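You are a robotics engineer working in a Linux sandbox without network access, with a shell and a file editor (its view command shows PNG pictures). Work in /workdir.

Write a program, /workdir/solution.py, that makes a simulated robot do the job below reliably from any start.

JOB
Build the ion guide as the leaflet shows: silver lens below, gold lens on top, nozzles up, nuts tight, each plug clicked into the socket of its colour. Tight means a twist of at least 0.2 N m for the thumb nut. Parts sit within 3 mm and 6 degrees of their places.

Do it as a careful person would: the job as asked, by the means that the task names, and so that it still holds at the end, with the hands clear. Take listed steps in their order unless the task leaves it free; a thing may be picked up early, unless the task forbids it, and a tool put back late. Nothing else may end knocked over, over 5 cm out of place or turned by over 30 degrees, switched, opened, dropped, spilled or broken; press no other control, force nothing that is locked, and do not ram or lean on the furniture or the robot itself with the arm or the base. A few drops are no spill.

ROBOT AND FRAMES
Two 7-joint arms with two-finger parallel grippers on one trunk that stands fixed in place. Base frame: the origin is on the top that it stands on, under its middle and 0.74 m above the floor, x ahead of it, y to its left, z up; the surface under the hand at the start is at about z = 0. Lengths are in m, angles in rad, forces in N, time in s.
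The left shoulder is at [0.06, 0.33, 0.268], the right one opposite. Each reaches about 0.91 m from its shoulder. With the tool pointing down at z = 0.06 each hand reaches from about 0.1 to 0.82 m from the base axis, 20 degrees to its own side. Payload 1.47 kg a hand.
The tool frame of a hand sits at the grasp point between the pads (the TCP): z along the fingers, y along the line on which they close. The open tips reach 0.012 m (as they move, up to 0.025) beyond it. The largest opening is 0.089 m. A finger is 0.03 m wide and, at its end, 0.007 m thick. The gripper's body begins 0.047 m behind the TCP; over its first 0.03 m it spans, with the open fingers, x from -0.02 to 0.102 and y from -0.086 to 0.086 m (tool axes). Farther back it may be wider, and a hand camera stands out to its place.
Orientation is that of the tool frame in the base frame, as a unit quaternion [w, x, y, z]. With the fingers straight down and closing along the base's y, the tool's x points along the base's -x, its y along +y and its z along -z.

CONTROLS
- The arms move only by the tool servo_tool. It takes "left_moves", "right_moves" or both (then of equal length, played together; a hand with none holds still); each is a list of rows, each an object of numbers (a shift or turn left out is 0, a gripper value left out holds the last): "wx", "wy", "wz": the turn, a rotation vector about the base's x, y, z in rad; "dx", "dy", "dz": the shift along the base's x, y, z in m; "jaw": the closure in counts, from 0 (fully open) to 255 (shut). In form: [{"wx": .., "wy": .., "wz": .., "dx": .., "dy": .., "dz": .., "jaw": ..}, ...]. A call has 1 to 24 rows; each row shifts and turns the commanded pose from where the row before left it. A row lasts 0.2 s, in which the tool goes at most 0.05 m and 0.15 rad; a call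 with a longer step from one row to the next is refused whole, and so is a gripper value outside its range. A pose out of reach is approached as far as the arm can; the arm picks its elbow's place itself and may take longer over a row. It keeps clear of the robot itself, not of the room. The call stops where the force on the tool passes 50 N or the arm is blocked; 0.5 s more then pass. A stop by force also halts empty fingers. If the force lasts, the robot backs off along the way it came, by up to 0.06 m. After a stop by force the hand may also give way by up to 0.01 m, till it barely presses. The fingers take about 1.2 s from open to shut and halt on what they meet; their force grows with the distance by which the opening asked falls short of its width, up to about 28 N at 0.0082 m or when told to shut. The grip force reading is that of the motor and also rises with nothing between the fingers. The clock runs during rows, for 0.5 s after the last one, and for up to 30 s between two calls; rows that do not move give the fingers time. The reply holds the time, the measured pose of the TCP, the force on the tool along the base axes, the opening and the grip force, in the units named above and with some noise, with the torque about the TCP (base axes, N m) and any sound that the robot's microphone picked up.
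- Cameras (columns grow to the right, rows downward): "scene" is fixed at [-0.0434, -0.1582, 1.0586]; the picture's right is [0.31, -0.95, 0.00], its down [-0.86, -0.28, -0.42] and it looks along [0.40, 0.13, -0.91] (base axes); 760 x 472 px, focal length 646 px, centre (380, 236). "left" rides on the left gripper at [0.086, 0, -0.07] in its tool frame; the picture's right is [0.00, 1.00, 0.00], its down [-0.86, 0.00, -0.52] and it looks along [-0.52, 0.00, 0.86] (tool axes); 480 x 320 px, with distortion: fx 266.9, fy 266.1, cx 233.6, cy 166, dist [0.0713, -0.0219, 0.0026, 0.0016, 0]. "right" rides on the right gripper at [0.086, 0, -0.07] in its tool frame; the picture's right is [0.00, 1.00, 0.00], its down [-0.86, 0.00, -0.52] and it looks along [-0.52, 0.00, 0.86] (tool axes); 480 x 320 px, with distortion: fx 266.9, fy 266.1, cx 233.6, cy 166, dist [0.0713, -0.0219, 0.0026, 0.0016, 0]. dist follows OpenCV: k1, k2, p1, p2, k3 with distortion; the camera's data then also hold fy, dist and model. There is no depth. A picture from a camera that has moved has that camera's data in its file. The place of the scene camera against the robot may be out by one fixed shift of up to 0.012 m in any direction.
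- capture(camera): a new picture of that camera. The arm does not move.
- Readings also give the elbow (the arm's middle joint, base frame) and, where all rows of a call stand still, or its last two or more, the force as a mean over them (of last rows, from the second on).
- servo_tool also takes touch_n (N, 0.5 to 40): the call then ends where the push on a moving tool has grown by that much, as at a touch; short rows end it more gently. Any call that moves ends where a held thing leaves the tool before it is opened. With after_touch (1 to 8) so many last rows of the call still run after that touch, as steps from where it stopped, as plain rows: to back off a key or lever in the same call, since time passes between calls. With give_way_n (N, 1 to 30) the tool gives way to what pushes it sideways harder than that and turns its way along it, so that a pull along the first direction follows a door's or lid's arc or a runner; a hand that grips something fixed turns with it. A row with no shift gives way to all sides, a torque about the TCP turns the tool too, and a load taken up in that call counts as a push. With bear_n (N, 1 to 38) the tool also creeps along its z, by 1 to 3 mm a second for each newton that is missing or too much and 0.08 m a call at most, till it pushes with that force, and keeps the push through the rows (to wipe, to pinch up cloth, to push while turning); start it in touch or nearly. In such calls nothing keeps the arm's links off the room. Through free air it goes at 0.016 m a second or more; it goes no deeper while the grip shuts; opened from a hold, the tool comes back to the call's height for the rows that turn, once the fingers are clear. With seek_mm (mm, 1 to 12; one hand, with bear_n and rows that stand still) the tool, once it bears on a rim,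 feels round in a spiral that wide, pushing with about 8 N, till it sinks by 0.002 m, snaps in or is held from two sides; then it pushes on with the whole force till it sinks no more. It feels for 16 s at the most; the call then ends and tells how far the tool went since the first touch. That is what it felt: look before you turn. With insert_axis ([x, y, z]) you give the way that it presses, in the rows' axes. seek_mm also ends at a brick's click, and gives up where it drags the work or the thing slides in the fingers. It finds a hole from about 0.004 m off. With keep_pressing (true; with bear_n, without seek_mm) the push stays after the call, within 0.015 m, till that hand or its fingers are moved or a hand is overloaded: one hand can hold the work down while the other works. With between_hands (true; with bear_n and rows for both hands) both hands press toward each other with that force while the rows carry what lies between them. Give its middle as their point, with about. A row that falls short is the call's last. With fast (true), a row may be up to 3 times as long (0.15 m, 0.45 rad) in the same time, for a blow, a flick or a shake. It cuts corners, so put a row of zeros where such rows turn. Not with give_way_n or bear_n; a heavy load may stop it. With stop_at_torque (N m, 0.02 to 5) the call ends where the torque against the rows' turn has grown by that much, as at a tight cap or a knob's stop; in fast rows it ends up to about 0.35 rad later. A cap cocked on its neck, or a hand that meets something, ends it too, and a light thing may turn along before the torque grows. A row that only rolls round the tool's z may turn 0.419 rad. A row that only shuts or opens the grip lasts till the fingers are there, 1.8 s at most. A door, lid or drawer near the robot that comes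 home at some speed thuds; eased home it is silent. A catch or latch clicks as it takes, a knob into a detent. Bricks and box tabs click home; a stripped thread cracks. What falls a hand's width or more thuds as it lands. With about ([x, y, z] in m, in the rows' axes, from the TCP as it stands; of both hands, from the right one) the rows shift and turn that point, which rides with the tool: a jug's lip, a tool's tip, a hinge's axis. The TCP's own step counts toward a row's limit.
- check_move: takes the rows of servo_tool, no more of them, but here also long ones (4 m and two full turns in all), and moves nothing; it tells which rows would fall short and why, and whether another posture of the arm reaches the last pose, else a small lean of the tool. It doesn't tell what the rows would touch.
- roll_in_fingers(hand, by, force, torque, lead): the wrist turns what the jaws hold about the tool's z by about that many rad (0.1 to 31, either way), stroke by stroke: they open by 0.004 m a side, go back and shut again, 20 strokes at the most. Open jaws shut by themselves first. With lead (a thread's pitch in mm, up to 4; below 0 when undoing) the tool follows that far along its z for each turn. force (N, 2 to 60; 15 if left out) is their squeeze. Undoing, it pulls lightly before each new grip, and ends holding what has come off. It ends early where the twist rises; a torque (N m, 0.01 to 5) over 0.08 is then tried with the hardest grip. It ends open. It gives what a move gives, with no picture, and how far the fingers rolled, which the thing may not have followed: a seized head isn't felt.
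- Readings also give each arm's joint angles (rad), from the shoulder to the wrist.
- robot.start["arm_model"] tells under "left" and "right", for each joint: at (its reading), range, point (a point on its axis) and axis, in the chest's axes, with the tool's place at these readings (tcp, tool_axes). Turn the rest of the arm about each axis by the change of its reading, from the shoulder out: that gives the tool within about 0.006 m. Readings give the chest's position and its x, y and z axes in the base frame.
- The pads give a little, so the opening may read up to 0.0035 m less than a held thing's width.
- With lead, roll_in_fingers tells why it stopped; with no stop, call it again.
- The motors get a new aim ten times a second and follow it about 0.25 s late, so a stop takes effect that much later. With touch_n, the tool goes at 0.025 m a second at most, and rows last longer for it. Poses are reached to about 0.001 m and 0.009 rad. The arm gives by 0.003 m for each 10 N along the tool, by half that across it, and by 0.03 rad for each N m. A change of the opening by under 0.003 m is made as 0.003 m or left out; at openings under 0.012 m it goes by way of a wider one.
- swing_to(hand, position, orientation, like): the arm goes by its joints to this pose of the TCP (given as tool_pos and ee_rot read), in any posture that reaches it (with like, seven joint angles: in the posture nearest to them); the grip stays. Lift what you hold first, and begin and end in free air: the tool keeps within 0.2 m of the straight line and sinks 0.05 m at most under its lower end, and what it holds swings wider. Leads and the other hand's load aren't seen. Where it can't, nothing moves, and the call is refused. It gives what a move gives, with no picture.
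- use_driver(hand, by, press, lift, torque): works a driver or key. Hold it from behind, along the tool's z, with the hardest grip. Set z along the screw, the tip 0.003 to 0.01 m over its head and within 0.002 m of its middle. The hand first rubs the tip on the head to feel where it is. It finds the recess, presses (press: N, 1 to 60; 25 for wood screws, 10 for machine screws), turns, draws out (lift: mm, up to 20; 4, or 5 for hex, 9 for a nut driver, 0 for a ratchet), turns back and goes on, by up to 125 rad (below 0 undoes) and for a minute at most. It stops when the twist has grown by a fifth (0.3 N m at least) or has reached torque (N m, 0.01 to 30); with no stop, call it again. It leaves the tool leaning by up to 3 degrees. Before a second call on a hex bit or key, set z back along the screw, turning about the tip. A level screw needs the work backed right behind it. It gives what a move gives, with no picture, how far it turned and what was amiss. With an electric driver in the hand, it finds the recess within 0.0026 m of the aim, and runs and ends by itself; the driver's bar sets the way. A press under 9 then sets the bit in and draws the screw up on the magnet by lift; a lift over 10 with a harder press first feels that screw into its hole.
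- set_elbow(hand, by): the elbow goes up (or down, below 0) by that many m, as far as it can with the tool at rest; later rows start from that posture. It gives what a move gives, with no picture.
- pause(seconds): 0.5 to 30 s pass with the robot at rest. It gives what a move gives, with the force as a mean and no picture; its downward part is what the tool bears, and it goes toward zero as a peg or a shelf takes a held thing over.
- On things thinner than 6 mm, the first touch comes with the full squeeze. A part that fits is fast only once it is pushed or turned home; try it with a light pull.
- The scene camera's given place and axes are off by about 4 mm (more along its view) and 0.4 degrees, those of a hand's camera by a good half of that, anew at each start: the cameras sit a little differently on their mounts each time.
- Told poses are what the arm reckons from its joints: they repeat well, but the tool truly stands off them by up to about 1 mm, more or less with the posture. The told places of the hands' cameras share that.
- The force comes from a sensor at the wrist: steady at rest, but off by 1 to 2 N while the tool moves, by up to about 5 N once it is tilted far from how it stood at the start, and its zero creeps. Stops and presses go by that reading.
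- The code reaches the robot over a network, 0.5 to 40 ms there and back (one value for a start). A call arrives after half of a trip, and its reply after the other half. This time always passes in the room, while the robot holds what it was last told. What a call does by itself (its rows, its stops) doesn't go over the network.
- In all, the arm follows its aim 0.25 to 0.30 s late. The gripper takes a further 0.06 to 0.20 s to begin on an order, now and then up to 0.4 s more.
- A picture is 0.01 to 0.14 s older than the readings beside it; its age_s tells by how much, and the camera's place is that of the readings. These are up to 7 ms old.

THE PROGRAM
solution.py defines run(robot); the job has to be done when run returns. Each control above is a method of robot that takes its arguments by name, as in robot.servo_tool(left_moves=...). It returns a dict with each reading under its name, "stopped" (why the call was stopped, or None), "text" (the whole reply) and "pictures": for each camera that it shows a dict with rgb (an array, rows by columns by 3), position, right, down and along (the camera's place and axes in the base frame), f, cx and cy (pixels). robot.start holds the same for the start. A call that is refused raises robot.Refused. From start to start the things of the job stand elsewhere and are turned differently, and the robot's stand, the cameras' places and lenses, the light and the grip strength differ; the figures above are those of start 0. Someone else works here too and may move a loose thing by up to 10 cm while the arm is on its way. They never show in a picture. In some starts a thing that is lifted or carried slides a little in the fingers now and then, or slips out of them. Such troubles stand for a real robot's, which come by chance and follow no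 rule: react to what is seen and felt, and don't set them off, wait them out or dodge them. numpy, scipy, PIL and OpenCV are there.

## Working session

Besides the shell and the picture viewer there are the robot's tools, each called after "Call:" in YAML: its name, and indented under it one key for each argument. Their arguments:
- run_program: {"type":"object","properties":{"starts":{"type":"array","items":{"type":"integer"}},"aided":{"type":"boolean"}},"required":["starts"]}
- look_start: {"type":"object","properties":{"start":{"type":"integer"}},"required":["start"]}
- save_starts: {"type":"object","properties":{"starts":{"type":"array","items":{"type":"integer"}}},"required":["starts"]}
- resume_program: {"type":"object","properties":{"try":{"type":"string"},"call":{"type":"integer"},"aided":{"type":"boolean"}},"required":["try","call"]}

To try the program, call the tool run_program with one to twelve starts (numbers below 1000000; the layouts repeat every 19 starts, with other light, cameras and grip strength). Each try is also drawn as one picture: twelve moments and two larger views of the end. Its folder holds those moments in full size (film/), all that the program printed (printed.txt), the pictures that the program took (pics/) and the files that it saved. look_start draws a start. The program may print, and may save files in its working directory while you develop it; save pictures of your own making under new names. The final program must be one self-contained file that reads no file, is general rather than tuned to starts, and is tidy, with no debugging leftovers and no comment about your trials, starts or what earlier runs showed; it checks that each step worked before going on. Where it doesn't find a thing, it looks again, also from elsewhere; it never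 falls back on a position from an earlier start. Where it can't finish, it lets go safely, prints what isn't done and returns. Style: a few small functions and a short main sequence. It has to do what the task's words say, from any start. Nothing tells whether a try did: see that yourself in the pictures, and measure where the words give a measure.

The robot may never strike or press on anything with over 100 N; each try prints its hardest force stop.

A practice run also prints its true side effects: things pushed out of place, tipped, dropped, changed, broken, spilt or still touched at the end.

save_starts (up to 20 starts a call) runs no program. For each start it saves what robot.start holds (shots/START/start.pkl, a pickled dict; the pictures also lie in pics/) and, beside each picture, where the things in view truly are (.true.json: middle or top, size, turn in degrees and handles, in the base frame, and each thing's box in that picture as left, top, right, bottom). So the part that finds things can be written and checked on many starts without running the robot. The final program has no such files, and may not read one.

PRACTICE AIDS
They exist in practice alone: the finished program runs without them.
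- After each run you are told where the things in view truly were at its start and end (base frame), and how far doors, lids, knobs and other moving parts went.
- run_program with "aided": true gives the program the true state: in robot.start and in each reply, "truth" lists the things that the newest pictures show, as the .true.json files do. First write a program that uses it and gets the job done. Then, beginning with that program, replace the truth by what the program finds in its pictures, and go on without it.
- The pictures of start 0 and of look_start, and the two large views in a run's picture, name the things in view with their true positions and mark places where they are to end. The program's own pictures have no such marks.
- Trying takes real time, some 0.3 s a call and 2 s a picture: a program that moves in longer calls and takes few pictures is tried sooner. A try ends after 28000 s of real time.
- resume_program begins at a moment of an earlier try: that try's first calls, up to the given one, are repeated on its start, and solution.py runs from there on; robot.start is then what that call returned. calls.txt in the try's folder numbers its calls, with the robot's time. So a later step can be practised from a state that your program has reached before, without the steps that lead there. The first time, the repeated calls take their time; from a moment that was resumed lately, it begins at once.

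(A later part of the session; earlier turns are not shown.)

```bash
cd /workdir && ls && wc -l src/* && cat src/a_geometry.py src/b_parts.py
```

```text
dev
old
pics
runs
shots
solution.py
src
start0
  158 src/a_geometry.py
  117 src/b_parts.py
  210 src/c_vision.py
  189 src/d_arm.py
   82 src/e_bench.py
  208 src/f_plan.py
  161 src/g_look.py
  206 src/h_skills.py
  132 src/i_main.py
 1463 total
"""Builds the ion guide: finds the parts with the hand cameras and stacks them in the leaflet's order."""
import collections
import contextlib
import copy
import functools
import itertools

import cv2
import numpy as np
from scipy import fft
from scipy.spatial.transform import Rotation


# ---------------------------------------------------------------- poses (4 x 4 matrices, metres)

def frame(axes=np.eye(3), origin=(0, 0, 0)):
    pose = np.eye(4)
    pose[:3, :3], pose[:3, 3] = axes, origin
    return pose


def twist(v):
    """The pose of a shift v[:3] and a rotation vector v[3:]."""
    return frame(cv2.Rodrigues(np.array(v[3:6], float))[0], v[:3])


def shift(x=0.0, y=0.0, z=0.0):
    return frame(origin=(x, y, z))


def spin(angle):
    return twist([0, 0, 0, 0, 0, angle])


def pitch(angle):
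    return twist([0, 0, 0, 0, angle, 0])


def inverse(pose):
    return np.linalg.inv(pose)


def apply(pose, points):
    return np.asarray(points) @ pose[:3, :3].T + pose[:3, 3]


def length(v):
    return np.linalg.norm(v, axis=-1)


def turn_between(a, b):
    """The rotation vector, in the base frame, that turns pose a into pose b."""
    return Rotation.from_matrix(b[:3, :3] @ a[:3, :3].T).as_rotvec()


def wrap(angle):
    return (angle + np.pi) % (2 * np.pi) - np.pi


# ---------------------------------------------------------------- shapes

def block(size_x, size_y, corner, z0, z1, x=0, y=0):
    """An upright block with rounded corners, given in mm."""
    return np.array([x, y, (z0 + z1) / 2, size_x / 2, size_y / 2, (z1 - z0) / 2, corner]) / 1000


def post(diameter, z0, z1, x=0, y=0):
    return block(diameter, diameter, diameter / 2, z0, z1, x, y)


def rims(solid, step=0.004):
    """Points on the lower and upper rim of a block, and the rim's direction at each."""
    hx, hy, hz, radius = solid[3:]
    a = np.radians(np.arange(0, 91, 5) + 90 * np.arange(4)[:, None])
    corners = np.array([[1, 1], [-1, 1], [-1, -1], [1, -1]])[:, None] * [hx - radius, hy - radius]
    ring = (corners + radius * np.stack([np.cos(a), np.sin(a)], -1)).reshape(-1, 2)
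    ring, a = np.vstack([ring, ring[:1]]), np.append(a, 2 * np.pi)
    run = np.append(0, np.cumsum(length(np.diff(ring, axis=0))))
    count = int(np.clip(run[-1] / step, 20, 120))
    at = (np.arange(count) + 0.5) * run[-1] / count
    x, y, a = (np.tile(np.interp(at, run, v), 2) for v in (ring[:, 0], ring[:, 1], a))
    return solid[:3] + np.c_[x, y, np.repeat([-hz, hz], count)], np.c_[-np.sin(a), np.cos(a), 0 * a]


def skin(solid):
    """Points on a block's rims and on eight upright lines between them."""
    points = rims(solid)[0]
    feet = np.array_split(points, 2)[0][::len(points) // 16]
    return np.vstack([points, *(feet + [0, 0, z] for z in np.arange(0.008, 2 * solid[5], 0.008))])


def flanks(solid, eye):
    """Points on the two upright lines that bound a block as seen from the eye."""
    hx, hy, hz, radius = solid[3:]
    heights = np.linspace(-hz, hz, int(np.clip(hz / 0.0015, 3, 40)) + 2)[1:-1]
    lines = [np.zeros((0, 3))]
    for sign in np.array([[1, 1], [-1, 1], [-1, -1], [1, -1]]):
        centre = solid[:2] + sign * [hx - radius, hy - radius]
        sight = eye[:2] - centre
        if length(sight) > radius:
            for a in np.arctan2(sight[1], sight[0]) + np.array([1, -1]) * np.arccos(radius / length(sight)):
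                normal = np.array([np.cos(a), np.sin(a)])
                if (normal * sign > 0).all():
                    lines.append(np.c_[np.tile(centre + radius * normal, (len(heights), 1)), solid[2] + heights])
    return np.vstack(lines)


def depth_in(local, size):
    """Signed distance of points, given in a block's own frame, from its surface."""
    q = np.abs(local) - size[..., :3]
    x, y, z = q[..., 0] + size[..., 3], q[..., 1] + size[..., 3], q[..., 2]
    flat = np.hypot(np.maximum(x, 0), np.maximum(y, 0)) + np.minimum(np.maximum(x, y), 0) - size[..., 3]
    return np.hypot(np.maximum(flat, 0), np.maximum(z, 0)) + np.minimum(np.maximum(flat, z), 0)


class Shape:
    """A rigid body made of blocks, with round holes. Dim blocks show no edges that can be trusted."""

    def __init__(self, solids, holes=(), dim=()):
        self.solids, self.clear = np.array([*solids, *dim]), solids
        outlines = [rims(s) for s in [*solids, *holes]]
        self.points, self.tangents = (np.vstack(part) for part in zip(*outlines))
        self.skin = np.vstack([skin(s) for s in self.solids])
        self.middle = (self.skin.min(0) + self.skin.max(0)) / 2
        self.extent = self.skin.max(0) - self.middle
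        self.radius = length(self.skin - self.middle).max()

    def edges(self, eye):
        sides = np.vstack([flanks(s, eye) for s in self.clear])
        return np.vstack([self.points, sides]), np.vstack([self.tangents, np.tile([0, 0, 1], (len(sides), 1))])

    def distance(self, points):
        return depth_in(points - self.solids[:, None, :3], self.solids[:, None, 3:]).min(0)

    def hides(self, eye, points):
        """Which points the body hides from the eye."""
        start, half, sight = eye - self.solids[:, :3], self.solids[:, 3:6], points - eye + 1e-12
        enter, leave = 0.0, 1.0
        for axis in range(3):
            ends = [(side * half[:, axis] - start[:, axis])[:, None] / sight[:, axis] for side in (-1, 1)]
            enter, leave = np.maximum(enter, np.minimum(*ends)), np.minimum(leave, np.maximum(*ends))
        k, n = np.nonzero(enter < leave)
        along = enter[k, n] + np.linspace(0.1, 0.9, 5)[:, None] * (leave - enter)[k, n]
        inside = depth_in(start[k] + along[..., None] * sight[n], self.solids[k, 3:]).min(0) < -0.0002
        return np.bincount(n[inside], minlength=len(points)) > 0


def clearance(shape, pose, bodies, enough=0.03):
    """How far a shape stays from the bodies (shape, pose), up to `enough`."""
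    gap = enough
    for other, place in bodies:
        relative = inverse(place) @ pose
        if length(apply(relative, shape.middle) - other.middle) < shape.radius + other.radius + gap:
            for a, b, a_to_b in ((shape, other, relative), (other, shape, inverse(relative))):
                points = apply(a_to_b, a.skin)
                near = points[(np.abs(points - b.middle) < b.extent + gap).all(1)]
                gap = b.distance(near).min(initial=gap)
    return gap


# ---------------------------------------------------------------- the things on the table (mm)

STUD_X, SOCKET_X, SOCKET_Y = 45, 26, -48
ROD_HOLES, RACK_BORES = list(itertools.product((-10.6, 10.6), repeat=2)), (-69, -23, 23, 69)
LENS = Shape([block(114, 50, 18, 0, 4), post(20, 4, 12)],
             [post(6.8, 0, 4, -STUD_X), post(6.8, 0, 4, STUD_X), post(8, 0, 12)])
PLUG = Shape([post(5, 0, 9), post(14, 9, 33)])
SHAPES = {
    "flange": Shape([post(130.6, 17.2, 18), post(6, 18, 178, -STUD_X), post(6, 18, 178, STUD_X),
                     post(14, 18, 28, -SOCKET_X, SOCKET_Y), post(14, 18, 28, SOCKET_X, SOCKET_Y)],
                    [post(8, 0, 18), post(5.4, 18, 28, -SOCKET_X, SOCKET_Y), post(5.4, 18, 28, SOCKET_X, SOCKET_Y)],
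                    [post(130.4, 0, 17.2)]),
    "silver lens": LENS, "gold lens": LENS, "red plug": PLUG, "blue plug": PLUG,
    "yoke": Shape([block(114, 50, 18, 0, 10)], [post(6.8, 0, 10, -STUD_X), post(6.8, 0, 10, STUD_X), post(12, 0, 10),
                                                *(post(8.7, 0, 10, x, y) for x, y in ROD_HOLES)]),
    "spacer": Shape([post(17, 0, 12)], [post(6.6, 0, 12)]),
    "rod": Shape([post(8, 0, 9), post(16, 9, 99), post(8, 99, 108)]),
    "nut": Shape([post(15, 0, 8), post(27, 8, 20)], [post(6.6, 0, 20)]),
    "rack": Shape([block(186, 50, 8, 0, 24)], [post(17, 3, 24, x) for x in RACK_BORES]),
    "leaflet": Shape([block(324, 420, 1, -4, 0, 162)]),
    "stand": Shape([block(90, 40, 6, 0, 14)], [post(5.8, 0, 14, -25), post(5.8, 0, 14, 25)]),
    "tray": Shape([block(140, 150, 1, 0, 4), block(8, 136, 1, 4, 15, -25), block(8, 136, 1, 4, 15, 25)]),
}
STOCK = ["leaflet", "flange", "gold lens", *["yoke"] * 2, "silver lens", "tray", "rack", "stand",
         *["nut"] * 2, *["spacer"] * 4, "red plug", "blue plug"]
RACK_SLOTS = [shift(x / 1000, 0, 0.003) for x in RACK_BORES]
TRAY_HEIGHT, STUD_TOP, LEAFLET_SLOPE = 0.015, 0.178, 0.955
ON_STUDS, PLUGS = ("silver lens", "gold lens", "yoke", "spacer", "nut"), ("red plug", "blue plug")
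ROBOT_FEET = Shape([post(90, 0, 45), block(130, 60, 5, 45, 100, -10), post(50, 100, 1000, -20),
                    *(part for y in (-330, 330) for part in (post(126, 0, 10, 60, y), post(92, 10, 200, 60, y),
                                                             block(60, 60, 5, 0, 70, -10, y)))])
# The room round its own feet, mast and shoulders that the robot keeps a hand out of.
ROBOT_BERTH = Shape([post(100, 0, 45), block(140, 70, 10, 45, 105, -10), post(62, 100, 1000, -20),
                     *(post(*size, 60, y) for y in (-330, 330)
                       for size in ((140, 0, 45), (122, 45, 90), (106, 90, 205), (194, 205, 335)))])

# Lowest and highest brightness, red over green and green over blue (logarithms), against the table's.
PAINTS = {
    "red": [(-1.6, 0.45, -0.3), (0.6, 2.5, 0.3)], "blue": [(-1.6, -0.5, -2.5), (0.6, 0.1, -0.33)],
    "gold": [(-1.4, -0.05, 0.3), (1.0, 0.6, 3.0)], "tan": [(-1.2, 0.09, 0.13), (0.6, 0.35, 0.5)],
    "cream": [(0.1, 0.0, 0.0), (2.0, 0.16, 0.2)], "silver": [(-0.4, -0.02, -0.04), (2.0, 0.14, 0.1)],
    "dark": [(-4.0, -0.1, -0.12), (-0.38, 0.16, 0.14)], "table": [(-0.5, -0.035, -0.035), (0.25, 0.035, 0.035)],
}


def patch(kind, index, *scales):
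    """Rings of points inside one of a thing's blocks."""
    solid = SHAPES[kind].solids[index]
    rim = np.array_split(rims(solid)[0], 2)[1]
    return np.vstack([solid[:3] + (rim - solid[:3]) * [s, s, 0.5] for s in scales])


# Where each thing shows which paint, and how much that counts in telling it.
PLUG_BODY, PLUG_PIN = (np.outer(np.linspace(*ends, 7), [0, 0, 0.001]) for ends in ((12, 30), (3, 7)))
COLOURS = {
    "flange": {"red": (patch("flange", 3, 0.6), 0.6), "blue": (patch("flange", 4, 0.6), 0.6)},
    "red plug": {"red": (PLUG_BODY, 1), "gold": (PLUG_PIN, 0.4)},
    "blue plug": {"blue": (PLUG_BODY, 1), "gold": (PLUG_PIN, 0.4)},
    "silver lens": {"silver": (patch("silver lens", 0, 0.6, 0.85), 1)},
    "gold lens": {"gold": (patch("gold lens", 0, 0.6, 0.85), 1)},
    "yoke": {"cream": (patch("yoke", 0, 0.7, 0.85), 0.8)},
    "spacer": {"tan": (patch("spacer", 0, 0.72), 1)},
    "nut": {"dark": (patch("nut", 1, 0.5, 0.8), 1)},
    "rod": {},
    "rack": {"dark": (patch("rack", 0, 0.85), 1)},
    "stand": {"dark": (patch("stand", 0, 0.8), 1)},
    "tray": {"dark": (patch("tray", 0, 0.95), 1)},
    "leaflet": {"cream": (patch("leaflet", 0, 0.97) * [0.3, 1, 1], 1)},
}


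def lying(radius, middle):
    return shift(z=radius) @ pitch(-np.pi / 2) @ shift(z=-middle)


def turns(count, span=2 * np.pi):
    return np.arange(count) * span / count


# How each thing may rest, the usual way first: its pose, the height of the outline that shows best from above,
# and the turns to try.
UPRIGHT, UPSIDE_DOWN = np.eye(4), twist([0, 0, 0, np.pi, 0, 0])
LENS_RESTS = [(shift(z=z), z + 0.004, turns(30, np.pi)) for z in (TRAY_HEIGHT, 0)]
PLUG_RESTS = [(lying(0.007, 0.021), 0.007, turns(18)), (shift(z=0.033) @ UPSIDE_DOWN, 0.024, [0])]
RESTS = {
    "leaflet": [(pitch(-LEAFLET_SLOPE), 0.0, np.radians(np.arange(-24, 25, 2)))],
    "flange": [(UPRIGHT, 0.018, turns(48))],
    "tray": [(UPRIGHT, 0.004, turns(36, np.pi))],
    "rack": [(UPRIGHT, 0.024, turns(45, np.pi))],
    "stand": [(UPRIGHT, 0.014, turns(24, np.pi))],
    "silver lens": LENS_RESTS, "gold lens": LENS_RESTS, "red plug": PLUG_RESTS, "blue plug": PLUG_RESTS,
    "yoke": [(UPRIGHT, 0.010, turns(30, np.pi))],
    "nut": [(UPRIGHT, 0.020, [0]), (shift(z=0.020) @ UPSIDE_DOWN, 0.012, [0]), (lying(0.0135, 0.014), 0.0135, turns(18))],
    "spacer": [(UPRIGHT, 0.012, [0]), (lying(0.0085, 0.006), 0.0085, turns(12, np.pi))],
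    "rod": [(lying(0.008, 0.054), 0.008, turns(36, np.pi))],
}
LEDGES = (0.0, 0.011, 0.022)
LEANING_IN_BORE = shift(0.023, 0, 0.058) @ pitch(0.54) @ shift(z=-0.054)


def fingertip(opening):
    """How far the fingertips reach beyond the TCP at an opening."""
    return np.sqrt(0.055 ** 2 - ((opening - 0.018) / 2) ** 2) - 0.030


@functools.lru_cache(maxsize=None)
def fingers(opening_mm):
    tip, gap = 1000 * fingertip(opening_mm / 1000), opening_mm / 2
    return Shape([block(size_x, outer - inner, 1, tip - top, tip - bottom, 0, side * (gap + (outer + inner) / 2))
                  for side in (-1, 1) for size_x, inner, outer, bottom, top in
                  ((30, 0, 7, 0, 12), (30, 0, 13, 12, 60), (38, 2, 42, 46, 85))])


HAND = Shape([block(54, 108, 10, -81, -47, 5), block(98, 108, 10, -150, -81, -8), post(96, -295, -150),
              block(52, 14, 1, -126, -82, 58), block(44, 36, 1, -100, -62, 91)])
```

```bash
cd /workdir && cat src/d_arm.py src/e_bench.py
```

```text
# ---------------------------------------------------------------- the arms

DOWN, NOWHERE = pitch(np.pi), shift(z=-10)
WIDE_OPEN = 0.0885
TRAVEL_HEIGHT = 0.28


class Failure(Exception):
    """The job can't be finished."""


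class Setback(Exception):
    """A step did not work; it may be tried again."""


class Blocked(Setback):
    """An arm can't take the way that was chosen for it."""


class Missing(Setback):
    """A thing is not where it should be."""

    def __init__(self, thing):
        super().__init__(f"the {thing.kind} is not where it should be")
        self.thing = thing


def pointing(place, yaw, tilt=0.0):
    """A tool pose: the fingers point down, turned by yaw and then tilted about the line on which they close."""
    return shift(*place) @ spin(yaw) @ pitch(tilt) @ DOWN


def rows_through(poses, stride):
    """Servo rows, none longer than the stride, along straight lines through some poses."""
    rows = []
    for start, end in zip(poses, poses[1:]):
        step = np.r_[end[:3, 3] - start[:3, 3], turn_between(start, end)]
        count = int(max(length(step[:3]) / stride, length(step[3:]) / 0.14)) + 1
        rows += [dict(zip(("dx", "dy", "dz", "wx", "wy", "wz"), (step / count).tolist()))] * count
    return rows


class Arm:
    """One arm: its kinematics, the pose that it was last sent to, its readings and its camera."""

    def __init__(self, robot, side):
        self.robot, self.side, self.sign = robot, side, 1 if side == "left" else -1
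        model = robot.start["arm_model"][side]
        chest = frame(np.transpose(robot.start["chest axes"]), robot.start["chest position"])
        self.zero, self.limits = np.array(model["at"]), np.array(model["range"]) + [0.06, -0.06]
        self.pivots, self.axes = apply(chest, model["point"]), np.array(model["axis"]) @ chest[:3, :3].T
        self.tool = chest @ frame(Rotation.from_matrix(np.transpose(model["tool_axes"])).as_matrix(), model["tcp"])
        self.note(robot.start)
        self.aim, self.mount = self.pose, inverse(self.pose) @ camera_pose(robot.start["pictures"][side])
        self.parking = self.lookout(45, 0.3)
        self.parked_links = self.links(self.posture(self.parking)[None])
        self.tint, self.calibrated, self.sounds = None, False, []
        self.load, self.grip, self.as_taken, self.way = None, None, None, None

    def note(self, reply):
        w, *xyz = reply[f"{self.side}_ee_rot"]
        self.pose = frame(Rotation.from_quat([*xyz, w]).as_matrix(), reply[f"{self.side}_tool_pos"])
        self.joints = np.array(reply[f"{self.side}_joint angles"])
        self.opening = reply[f"{self.side}_opening"]
        self.stopped = reply.get("stopped") or ""

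    def forward(self, joints):
        """Tool poses, joint places and joint axes for rows of joint angles."""
        pose, pivots, axes = np.tile(np.eye(4), (len(joints), 1, 1)), [], []
        for pivot, axis, angles in zip(self.pivots, self.axes, (joints - self.zero).T):
            pivots.append(pose[:, :3, :3] @ pivot + pose[:, :3, 3])
            axes.append(pose[:, :3, :3] @ axis)
            step = np.tile(np.eye(4), (len(joints), 1, 1))
            step[:, :3, :3] = Rotation.from_rotvec(np.outer(angles, axis)).as_matrix()
            step[:, :3, 3] = pivot - step[:, :3, :3] @ pivot
            pose = pose @ step
        return pose @ self.tool, np.stack(pivots, 1), np.stack(axes, 1)

    def solve(self, targets, joints, free_roll=False):
        """Joint angles near the given ones for each target pose, and how freely the arm moves there (0: no reach)."""
        for _ in range(40 if free_roll else 15):
            poses, pivots, axes = self.forward(joints)
            turn = Rotation.from_matrix(targets[:, :3, :3] @ poses[:, :3, :3].transpose(0, 2, 1)).as_rotvec()
            error = np.c_[targets[:, :3, 3] - poses[:, :3, 3], 0.3 * turn]
            slopes = np.concatenate([np.cross(axes, poses[:, None, :3, 3] - pivots), 0.3 * axes], 2)
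            square = slopes.transpose(0, 2, 1) @ slopes
            if length(error).max() < 0.0005:
                break
            step = (slopes @ np.linalg.solve(square + 2e-4 * np.eye(6), error[..., None]))[..., 0]
            joints = joints + step * 0.4 / np.maximum(np.abs(step).max(1, keepdims=True), 0.4)
            joints[:, :6] = np.clip(joints[:, :6], *self.limits[:6].T)
        if free_roll:
            joints[:, 6] = wrap(joints[:, 6])
        reached = (length(error) < 0.001) & (np.abs(joints[:, 6]) < self.limits[6, 1] - 0.1)
        return joints, reached * np.sqrt(np.abs(np.linalg.eigvalsh(square)[:, 0]))

    def seeds(self, targets, swivels):
        """Postures to start from: the arm faces the wrist's place, with its elbow up or swung aside."""
        wrists = targets[:, :3, 3] - 0.25 * targets[:, :3, 2] - self.pivots[0]
        facings = np.sign(self.axes[0, 2]) * np.arctan2(wrists[:, 1], wrists[:, 0])
        return np.array([[facing + swivel, 0.6 * abs(swivel) - 0.2, -swivel, 1.9, 0, 1.2, 0]
                         for facing, swivel in zip(facings, swivels)])

    def posture(self, target):
        return self.solve(target[None], self.seeds(target[None], [0]), free_roll=True)[0][0]

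    def follow(self, routes, swivels):
        """The postures along each of some routes (rows of poses), and the least ease of motion on it."""
        steps = [self.solve(routes[:, 0], self.seeds(routes[:, 0], swivels), free_roll=True)]
        for poses in routes.swapaxes(0, 1)[1:]:
            steps.append(self.solve(poses, steps[-1][0]))
        postures, ease = zip(*steps)
        return np.stack(postures, 1), np.min(ease, 0)

    def lookout(self, bearing, radius, tilt=0.0, turn=0.0):
        """A pose high over the table, at a bearing (degrees, outward from straight ahead) from the arm's foot."""
        bearing = self.sign * np.radians(bearing)
        place = self.pivots[0, :2] + radius * np.array([np.cos(bearing), np.sin(bearing)])
        return pointing([*place, 0.33], bearing + self.sign * turn + np.pi, tilt)

    def links(self, joints):
        """Points along the middle of the arm from the shoulder to the wrist, for rows of joint angles."""
        pivots = self.forward(joints)[1][:, [1, 3, 4, 5]]
        share = np.linspace(0.2, 1, 5)[:, None, None, None]
        return (pivots[:, :-1] + share * np.diff(pivots, axis=1)).reshape(-1, 3)

    def command(self, control, **arguments):
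        reply = getattr(self.robot, control)(**arguments)
        self.note(reply)
        self.sounds.append(str(reply.get("heard")))
        if self.load and ("left the tool" in self.stopped or self.opening < self.grip.width - 0.005):
            part, self.load, self.aim = self.load, None, self.pose
            part.lose()
            raise Missing(part)
        return reply

    def is_at(self, pose):
        return length(self.pose[:3, 3] - pose[:3, 3]) < 0.003 and length(turn_between(self.pose, pose)) < 0.04

    def move(self, *targets, stride=0.045, **options):
        """Takes the tool along straight lines through the poses; tells whether it went all the way."""
        rows = rows_through([self.aim, *targets], stride)
        for first in range(0, len(rows), 24):
            self.command("servo_tool", **{f"{self.side}_moves": rows[first:first + 24]}, **options)
            if self.stopped:
                break
        arrived = not self.stopped and self.is_at(targets[-1])
        on_line = shift(z=self.pose[2, 3] - targets[-1][2, 3]) @ targets[-1]
        self.aim = targets[-1] if arrived else on_line if self.is_at(on_line) else self.pose
        return arrived

    def go(self, *targets, **options):
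        if not self.move(*targets, **options):
            raise Blocked(f"the {self.side} hand did not get through")

    def could_go(self, *targets):
        reply = self.robot.check_move(**{f"{self.side}_moves": rows_through([self.aim, *targets], 1.0)})
        return f"{self.side} hand would fall short" not in reply

    def lower(self, depth, force, speed=0.025):
        """Goes straight down until it feels a push; tells how far it came."""
        start = self.aim[2, 3]
        self.move(shift(z=-depth) @ self.aim, stride=0.045 if speed >= 0.025 else 0.2 * speed, touch_n=force)
        return start - self.pose[2, 3]

    def swing(self, target, joints=None):
        x, y, z, w = Rotation.from_matrix(target[:3, :3]).as_quat().tolist()
        try:
            self.command("swing_to", hand=self.side, position=target[:3, 3].tolist(), orientation=[w, x, y, z],
                         like=(self.posture(target) if joints is None else joints).tolist())
        except self.robot.Refused:
            return False
        self.aim = target if self.is_at(target) else self.pose
        return self.is_at(target)

    def set_jaws(self, opening):
        closure = int(np.clip(round((WIDE_OPEN - opening) / 0.000346), 0, 255))
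        self.command("servo_tool", **{f"{self.side}_moves": [{"jaw": closure}]})

    def look(self):
        self.command("pause", seconds=0.5)
        picture = self.robot.capture(camera=self.side)["pictures"][self.side]
        blockers = [(ROBOT_FEET, UPRIGHT), (fingers(round(1000 * self.opening)), self.pose)]
        view = View(picture, self.pose, self.mount, blockers)
        if self.tint is not None:
            view.balance(self.tint)
        return view


# ---------------------------------------------------------------- what stands where

class Thing:
    """A thing on the table; its pose is kept relative to the thing or hand that carries it, if any."""

    def __init__(self, kind, pose=NOWHERE, carrier=None):
        self.kind, self.shape = kind, SHAPES[kind]
        self.mounted, self.strayed, self.bound_for, self.missed_at = False, False, None, []
        self.put(pose, carrier)

    def put(self, pose, carrier=None):
        self.carrier, self.offset = carrier, inverse(carrier.pose) @ pose if carrier else pose

    @property
    def pose(self):
        return self.carrier.pose @ self.offset if self.carrier else self.offset

    @property
    def lost(self):
        return self.pose[2, 3] < -1

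    def lose(self):
        self.strayed = True
        self.missed_at.append(self.pose)
        self.put(NOWHERE)

    @contextlib.contextmanager
    def supposed_at(self, pose):
        kept = self.carrier, self.offset
        self.put(pose)
        try:
            yield
        finally:
            self.carrier, self.offset = kept


class Bench:
    """The two arms, the things on the table, and the ways that turned out to be blocked."""

    def __init__(self, robot):
        self.arms = [Arm(robot, side) for side in ("left", "right")]
        self.things = [Thing(kind) for kind in STOCK]
        self.dead_ends, self.last_way, self.regrip = [], None, False
        self.flange, self.rack = self.all("flange")[0], self.all("rack")[0]
        self.things += [Thing("rod", self.rack.pose @ slot, self.rack) for slot in RACK_SLOTS]

    def other(self, arm):
        return self.arms[arm is self.arms[0]]

    def all(self, kind, mounted=False):
        return [thing for thing in self.things if thing.kind == kind and thing.mounted == mounted]

    def bodies(self, *left_out):
        """The robot's feet, then all that stands on the table, as (shape, pose)."""
        standing = (thing for thing in self.things if thing not in left_out and thing.carrier not in self.arms)
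        return [(ROBOT_FEET, UPRIGHT), *((thing.shape, thing.pose) for thing in standing if not thing.lost)]

    def free_slots(self, rod):
        feet = [other.pose[:3, 3] for other in self.all("rod") if other is not rod]
        slots = [self.rack.pose @ slot for slot in RACK_SLOTS]
        return [slot for slot in slots if all(length(slot[:3, 3] - foot) > 0.02 for foot in feet)]

    def misgiving(self, arm, tool):
        """How much a tool pose is like those that failed before; 1 or more rules it out."""
        return sum(max(1.2 - length(turn_between(tool, way.tool)) / 0.5, 0) for way in self.dead_ends
                   if arm is way.arm and length(tool[:3, 3] - way.tool[:3, 3]) < 0.04)

    def start_afresh(self, trouble):
        """When no way is left, gives those that failed before another chance."""
        error = Blocked(trouble) if self.dead_ends else Failure(trouble)
        self.dead_ends, self.last_way = [], None
        raise error

    def travel(self, arm, target, joints=None):
        """Swings an arm to a pose high over the table, with the other arm out of its way."""
        other = self.other(arm)
        if not other.is_at(other.parking):
            other.swing(other.parking)
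        if not (arm.swing(target, joints) or arm.swing(arm.parking) and arm.swing(target, joints)):
            raise Blocked(f"the {arm.side} arm found no way")
```

```bash
cd /workdir && cat src/f_plan.py
```

```text
# ---------------------------------------------------------------- choosing how to hold and where to reach

# A part's width, the height on its axis where the pads close, how far the fingertips may reach below that,
# the hand's best and greatest tilt at the part's seat, and the number of turns that leave the part the same.
Hold = collections.namedtuple("Hold", "width height depths best_tilt most_tilt symmetry")
LENS_HOLD = Hold(0.050, 0.002, (0.006, 0.0025), 0.0, 0.1, 2)
PLUG_HOLD = Hold(0.014, 0.022, (0.0058,), -0.6, 0.85, 24)
HOLDS = {
    "silver lens": LENS_HOLD, "gold lens": LENS_HOLD, "red plug": PLUG_HOLD, "blue plug": PLUG_HOLD,
    "yoke": Hold(0.050, 0.005, (0.004,), 0.0, 0.1, 2),
    "spacer": Hold(0.017, 0.006, (0.005,), 0.8, 0.85, 24),
    "rod": Hold(0.008, 0.104, (0.004,), 0.0, 0.2, 24),
    "nut": Hold(0.027, 0.014, (0.008,), 0.0, 0.85, 24),
}
TILTS = (0.0, 0.3, -0.3, 0.6, -0.6, 0.8, -0.8, 0.97, -0.97)
SPARE_OPENINGS, RELEASE_OPENING, HOVER = (0.014, 0.075), 0.008, 0.05
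PILLARS = [((0.06, 0.33), 0.2), ((0.06, -0.33), 0.2), ((-0.02, 0.0), 0.14)]

# The tool's pose in the part's frame, the width that is held, and whether the part can be mounted that way.
Grip = collections.namedtuple("Grip", "cost pose width fits_seat")
# One way to a part: the part's pose, the tool's pose there, the route down to it and the posture at its top.
Reach = collections.namedtuple("Reach", "cost arm grip opening pose tool route joints")


def holding_points(part):
    """Where a part can be held: (whether that is only a makeshift, point, turn of the hand, width, depths)."""
    hold, lies = HOLDS[part.kind], abs(part.pose[2, 2]) < 0.95
    point, yaws = np.array([0, 0, hold.height]), (0, np.pi)[:1 + lies]
    if part.kind == "rod" and abs(part.pose[2, 2]) < 0.7:
        return [(True, [0, 0, 0.075], yaw, 0.016, (0.007,)) for yaw in yaws]
    points = [(False, point, yaw, hold.width, hold.depths) for yaw in yaws]
    if hold.symmetry == 2:
        points += [(True, point + [x, 0, 0], 0, hold.width, hold.depths) for x in (-0.028, 0.028)]
    elif abs(part.pose[2, 2]) < 0.1:
        points += [(True, part.shape.middle, yaw + np.pi / 2, 2 * part.shape.extent[2], hold.depths) for yaw in yaws]
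    return points


def grips(part):
    """The grips that can take a part as it rests; a tilted pad has its lowest corner under the point that is held."""
    hold, across = HOLDS[part.kind], part.pose[:3, 1]
    ahead = np.cross(across, [0, 0, 1]) / length(across[:2])
    level = frame(np.c_[ahead, across, np.cross(ahead, across)])
    for makeshift, point, yaw, width, depths in holding_points(part):
        for tilt, depth in itertools.product(TILTS, depths):
            side, corner = np.copysign(0.015, tilt), max(1 - abs(tilt) / 0.8, 0) ** 2
            pose = (inverse(part.pose) @ shift(*apply(part.pose, point)) @ level @ spin(yaw)
                    @ pointing([side * corner, 0, -depth], 0, tilt) @ shift(side, 0, -fingertip(width)))
            seat_tilt = np.arctan2(pose[2, 0], -pose[2, 2])
            fits_seat = not makeshift and abs(seat_tilt) < hold.most_tilt
            cost = 1.5 * abs(seat_tilt - hold.best_tilt) if fits_seat else 1 + makeshift + abs(tilt)
            yield Grip(cost + 2 * depths.index(depth), pose, width, fits_seat)


def alike(kind, pose, grip):
    """The poses in which a part looks the same and can be held from above with level jaws."""
    poses = np.array([pose @ spin(angle) for angle in turns(HOLDS[kind].symmetry)])
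    slope = np.abs(poses[:, 2, 1])
    return poses[((poses @ grip.pose)[:, 2, 2] < -0.5) & (slope < slope.min() + 0.1)]


def hand_gap(tool, openings, bodies):
    """The room that is left round the hand in a pose; below zero it does not fit there."""
    jaws = [fingers(round(1000 * opening)) for opening in openings]
    lowest = [apply(tool, shape.skin)[:, 2].min() for shape in (HAND, *jaws)]
    if lowest[0] < 0.004 or min(lowest) < -0.001:
        return -1.0
    return min(clearance(HAND, tool, bodies) - 0.004, *(clearance(shape, tool, bodies) - 0.0006 for shape in jaws))


def crowding(tool, opening):
    """Grows from 0 to 1 as the hand nears the robot itself; at 1 the robot won't go there."""
    jaws = fingers(round(1000 * opening))
    return 1 - min(clearance(shape, tool, [(ROBOT_BERTH, UPRIGHT)], 0.05) for shape in (HAND, jaws)) / 0.05


def berthed(pose, share=1.0):
    """The nearest pose that is well away from the robot's own pillars."""
    for pillar, berth in PILLARS:
        away = pose[:2, 3] - pillar
        pose = shift(*away * max(share * berth / length(away) - 1, 0)) @ pose
    return pose


def hemmed_in(pose):
    """How much closer a pose is to one of the robot's pillars than is comfortable."""
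    return length((berthed(pose) - pose)[:2, 3])


def route_to(tool, height, share=0.0):
    """Five poses from a height down to a tool pose. With a share of the berth round the robot's pillars,
    the hand comes down that far out, and then goes in along its fingers."""
    hover = tool @ shift(z=-HOVER) if share else shift(z=HOVER) @ tool
    corner = berthed(hover, share)
    return np.array([*(shift(z=share * (height - corner[2, 3])) @ corner for share in (1, 0.5, 0)), hover, tool])


def is_upright(route):
    return np.allclose(route[0, :2, 3], route[-1, :2, 3])


def way_is_free(bench, part, way, postures, bodies):
    """Whether the arm's links, its hand and the part that it carries keep clear of everything on a way."""
    points, tools = way.arm.links(postures), [*way.route[:-1], *(way.route[:-1] + way.route[1:]) / 2]
    carried = [] if is_upright(way.route) else tools @ inverse(way.grip.pose)
    return (points[:, 2].min() > 0.08 and length(points[:, None] - bench.other(way.arm).parked_links).min() > 0.15
            and all(shape.distance(apply(inverse(pose), points)).min() > 0.075 for shape, pose in bodies[1:])
            and all(hand_gap(tool, [way.opening], bodies) > 0 and crowding(tool, way.opening) < 1 for tool in tools)
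            and all(clearance(part.shape, pose, bodies) > 0 for pose in carried))


def reach(bench, arm, part, pose, grip, spare, slides=(0.0,)):
    """The best way for an arm to a part in a pose, or None. The hand is open by `spare` there;
    where it has no room, it may stop short by one of the slides."""
    bodies, poses, opening = bench.bodies(part), alike(part.kind, pose, grip), min(grip.width + spare, WIDE_OPEN)
    if not len(poses):
        return None
    height = TRAVEL_HEIGHT + HOLDS[part.kind].height
    shares = (1.0, 0.78) if spare in SPARE_OPENINGS and hemmed_in(pose) else (0.0,)
    routes = [route_to(tool, height, share) for share in shares for tool in poses @ grip.pose]
    swivels, routes = np.repeat([0, -0.7, 0.7], len(routes)), np.array(3 * routes)
    postures, ease = arm.follow(routes, swivels)
    costs, best = 0.1 / np.maximum(ease, 1e-3) + np.abs(swivels) + 5 * spare, None
    for i in np.argsort(costs)[:np.count_nonzero(ease > 0.04)]:
        if best and best.cost < costs[i] + 0.3:
            break
        for slide in slides:
            tool = shift(z=slide) @ routes[i, -1]
            gap = hand_gap(tool, (grip.width, opening), bodies)
            if gap > 0:
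                risks = crowding(tool, opening), bench.misgiving(arm, tool)
                cost = costs[i] + 10 * slide + max(0, 1 - gap / 0.008) + 2 * sum(risks)
                route = route_to(tool, height) if slide else routes[i]
                way = Reach(cost, arm, grip, opening, poses[i % len(poses)], tool, route, postures[i, 0])
                better = not best or cost < best.cost
                if better and max(risks) < 1 and way_is_free(bench, part, way, postures[i], bodies):
                    best = way
                break
    return best


def takings(bench, part, options):
    """The reaches that can take a part with one of the grips, the better grips first.
    Close to a pillar, wide open fingers may pass on either side of it."""
    spares = SPARE_OPENINGS[:1 + (hemmed_in(part.pose) > 0.06)]
    for grip, arm in itertools.product(sorted(options, key=lambda grip: grip.cost), bench.arms):
        if take := cheapest(filter(None, (reach(bench, arm, part, part.pose, grip, spare) for spare in spares))):
            yield take


def way_to_seat(bench, arm, part, grip, seat):
    """The best reach that brings a part, held in a grip, to its seat or far down the studs, or None."""
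    slides = np.arange(0, max((STUD_TOP - 0.055 - seat[2, 3]) * (part.kind in ON_STUDS), 0.001), 0.008)
    return reach(bench, arm, part, seat, grip, RELEASE_OPENING, slides) if grip.fits_seat else None


def taking_for_seat(bench, part, seat):
    """The best reach that takes a part so that it can go straight to its seat, or None."""
    best, best_cost = None, np.inf
    for take in takings(bench, part, [grip for grip in grips(part) if grip.fits_seat]):
        if best_cost < take.grip.cost + 2:
            break
        leave = way_to_seat(bench, take.arm, part, take.grip, seat)
        if leave and take.grip.cost + take.cost + leave.cost < best_cost:
            best, best_cost = take, take.grip.cost + take.cost + leave.cost
    return best


def free_spots(bench, part):
    """Resting poses for a part: in the rack, or on the bare table, the roomiest and easiest to reach first."""
    if part.kind == "rod":
        yield from bench.free_slots(part)
    points = grid(np.arange(0.14, 0.45, 0.02), np.arange(-0.5, 0.51, 0.02), 0.005).reshape(-1, 3)
    room = np.min([shape.distance(apply(inverse(pose), points)) for shape, pose in bench.bodies(part)], 0)
    merit = np.minimum(room - part.shape.radius, 0.06) - 0.1 * length(points - [0.3, 0, 0])
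    for pillar, berth in PILLARS:
        merit -= 0.4 * np.maximum(berth + 0.05 - length(points[:, :2] - pillar), 0)
    for _ in range(8):
        best = merit.argmax()
        for rest, _, angles in RESTS[part.kind] * bool(room[best] > part.shape.radius + 0.005):
            if apply(rest, part.shape.skin)[:, 2].min() < 0.001:
                yield from (shift(*points[best, :2]) @ spin(angle) @ rest for angle in angles[::len(angles) // 6 or 1])
        merit[length(points - points[best]) < 0.07] = -1


def ways_aside(bench, arm, part, grip, seat):
    """The reaches that set a part, held in a grip, on a free spot; with a seat, only spots that lead on to it."""
    for spot in free_spots(bench, part):
        leave = reach(bench, arm, part, spot, grip, RELEASE_OPENING)
        with part.supposed_at(spot):
            onward = leave if seat is None or not leave else taking_for_seat(bench, part, seat)
        if onward:
            yield leave._replace(cost=leave.cost + onward.cost + onward.grip.cost)


def cheapest(ways, among=8):
    return min(itertools.islice(ways, among), key=lambda way: way.cost, default=None)


def taking_for_detour(bench, part, seat):
    """A reach that takes a part so that it can be set down where it is better to take, or None."""
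    takes = sorted(itertools.islice(takings(bench, part, grips(part)), 12), key=lambda take: take.cost + take.grip.cost)
    for goal, take in itertools.product((seat, None), takes):
        if any(ways_aside(bench, take.arm, part, take.grip, goal)):
            return take._replace(grip=take.grip._replace(fits_seat=False))
    return None
```

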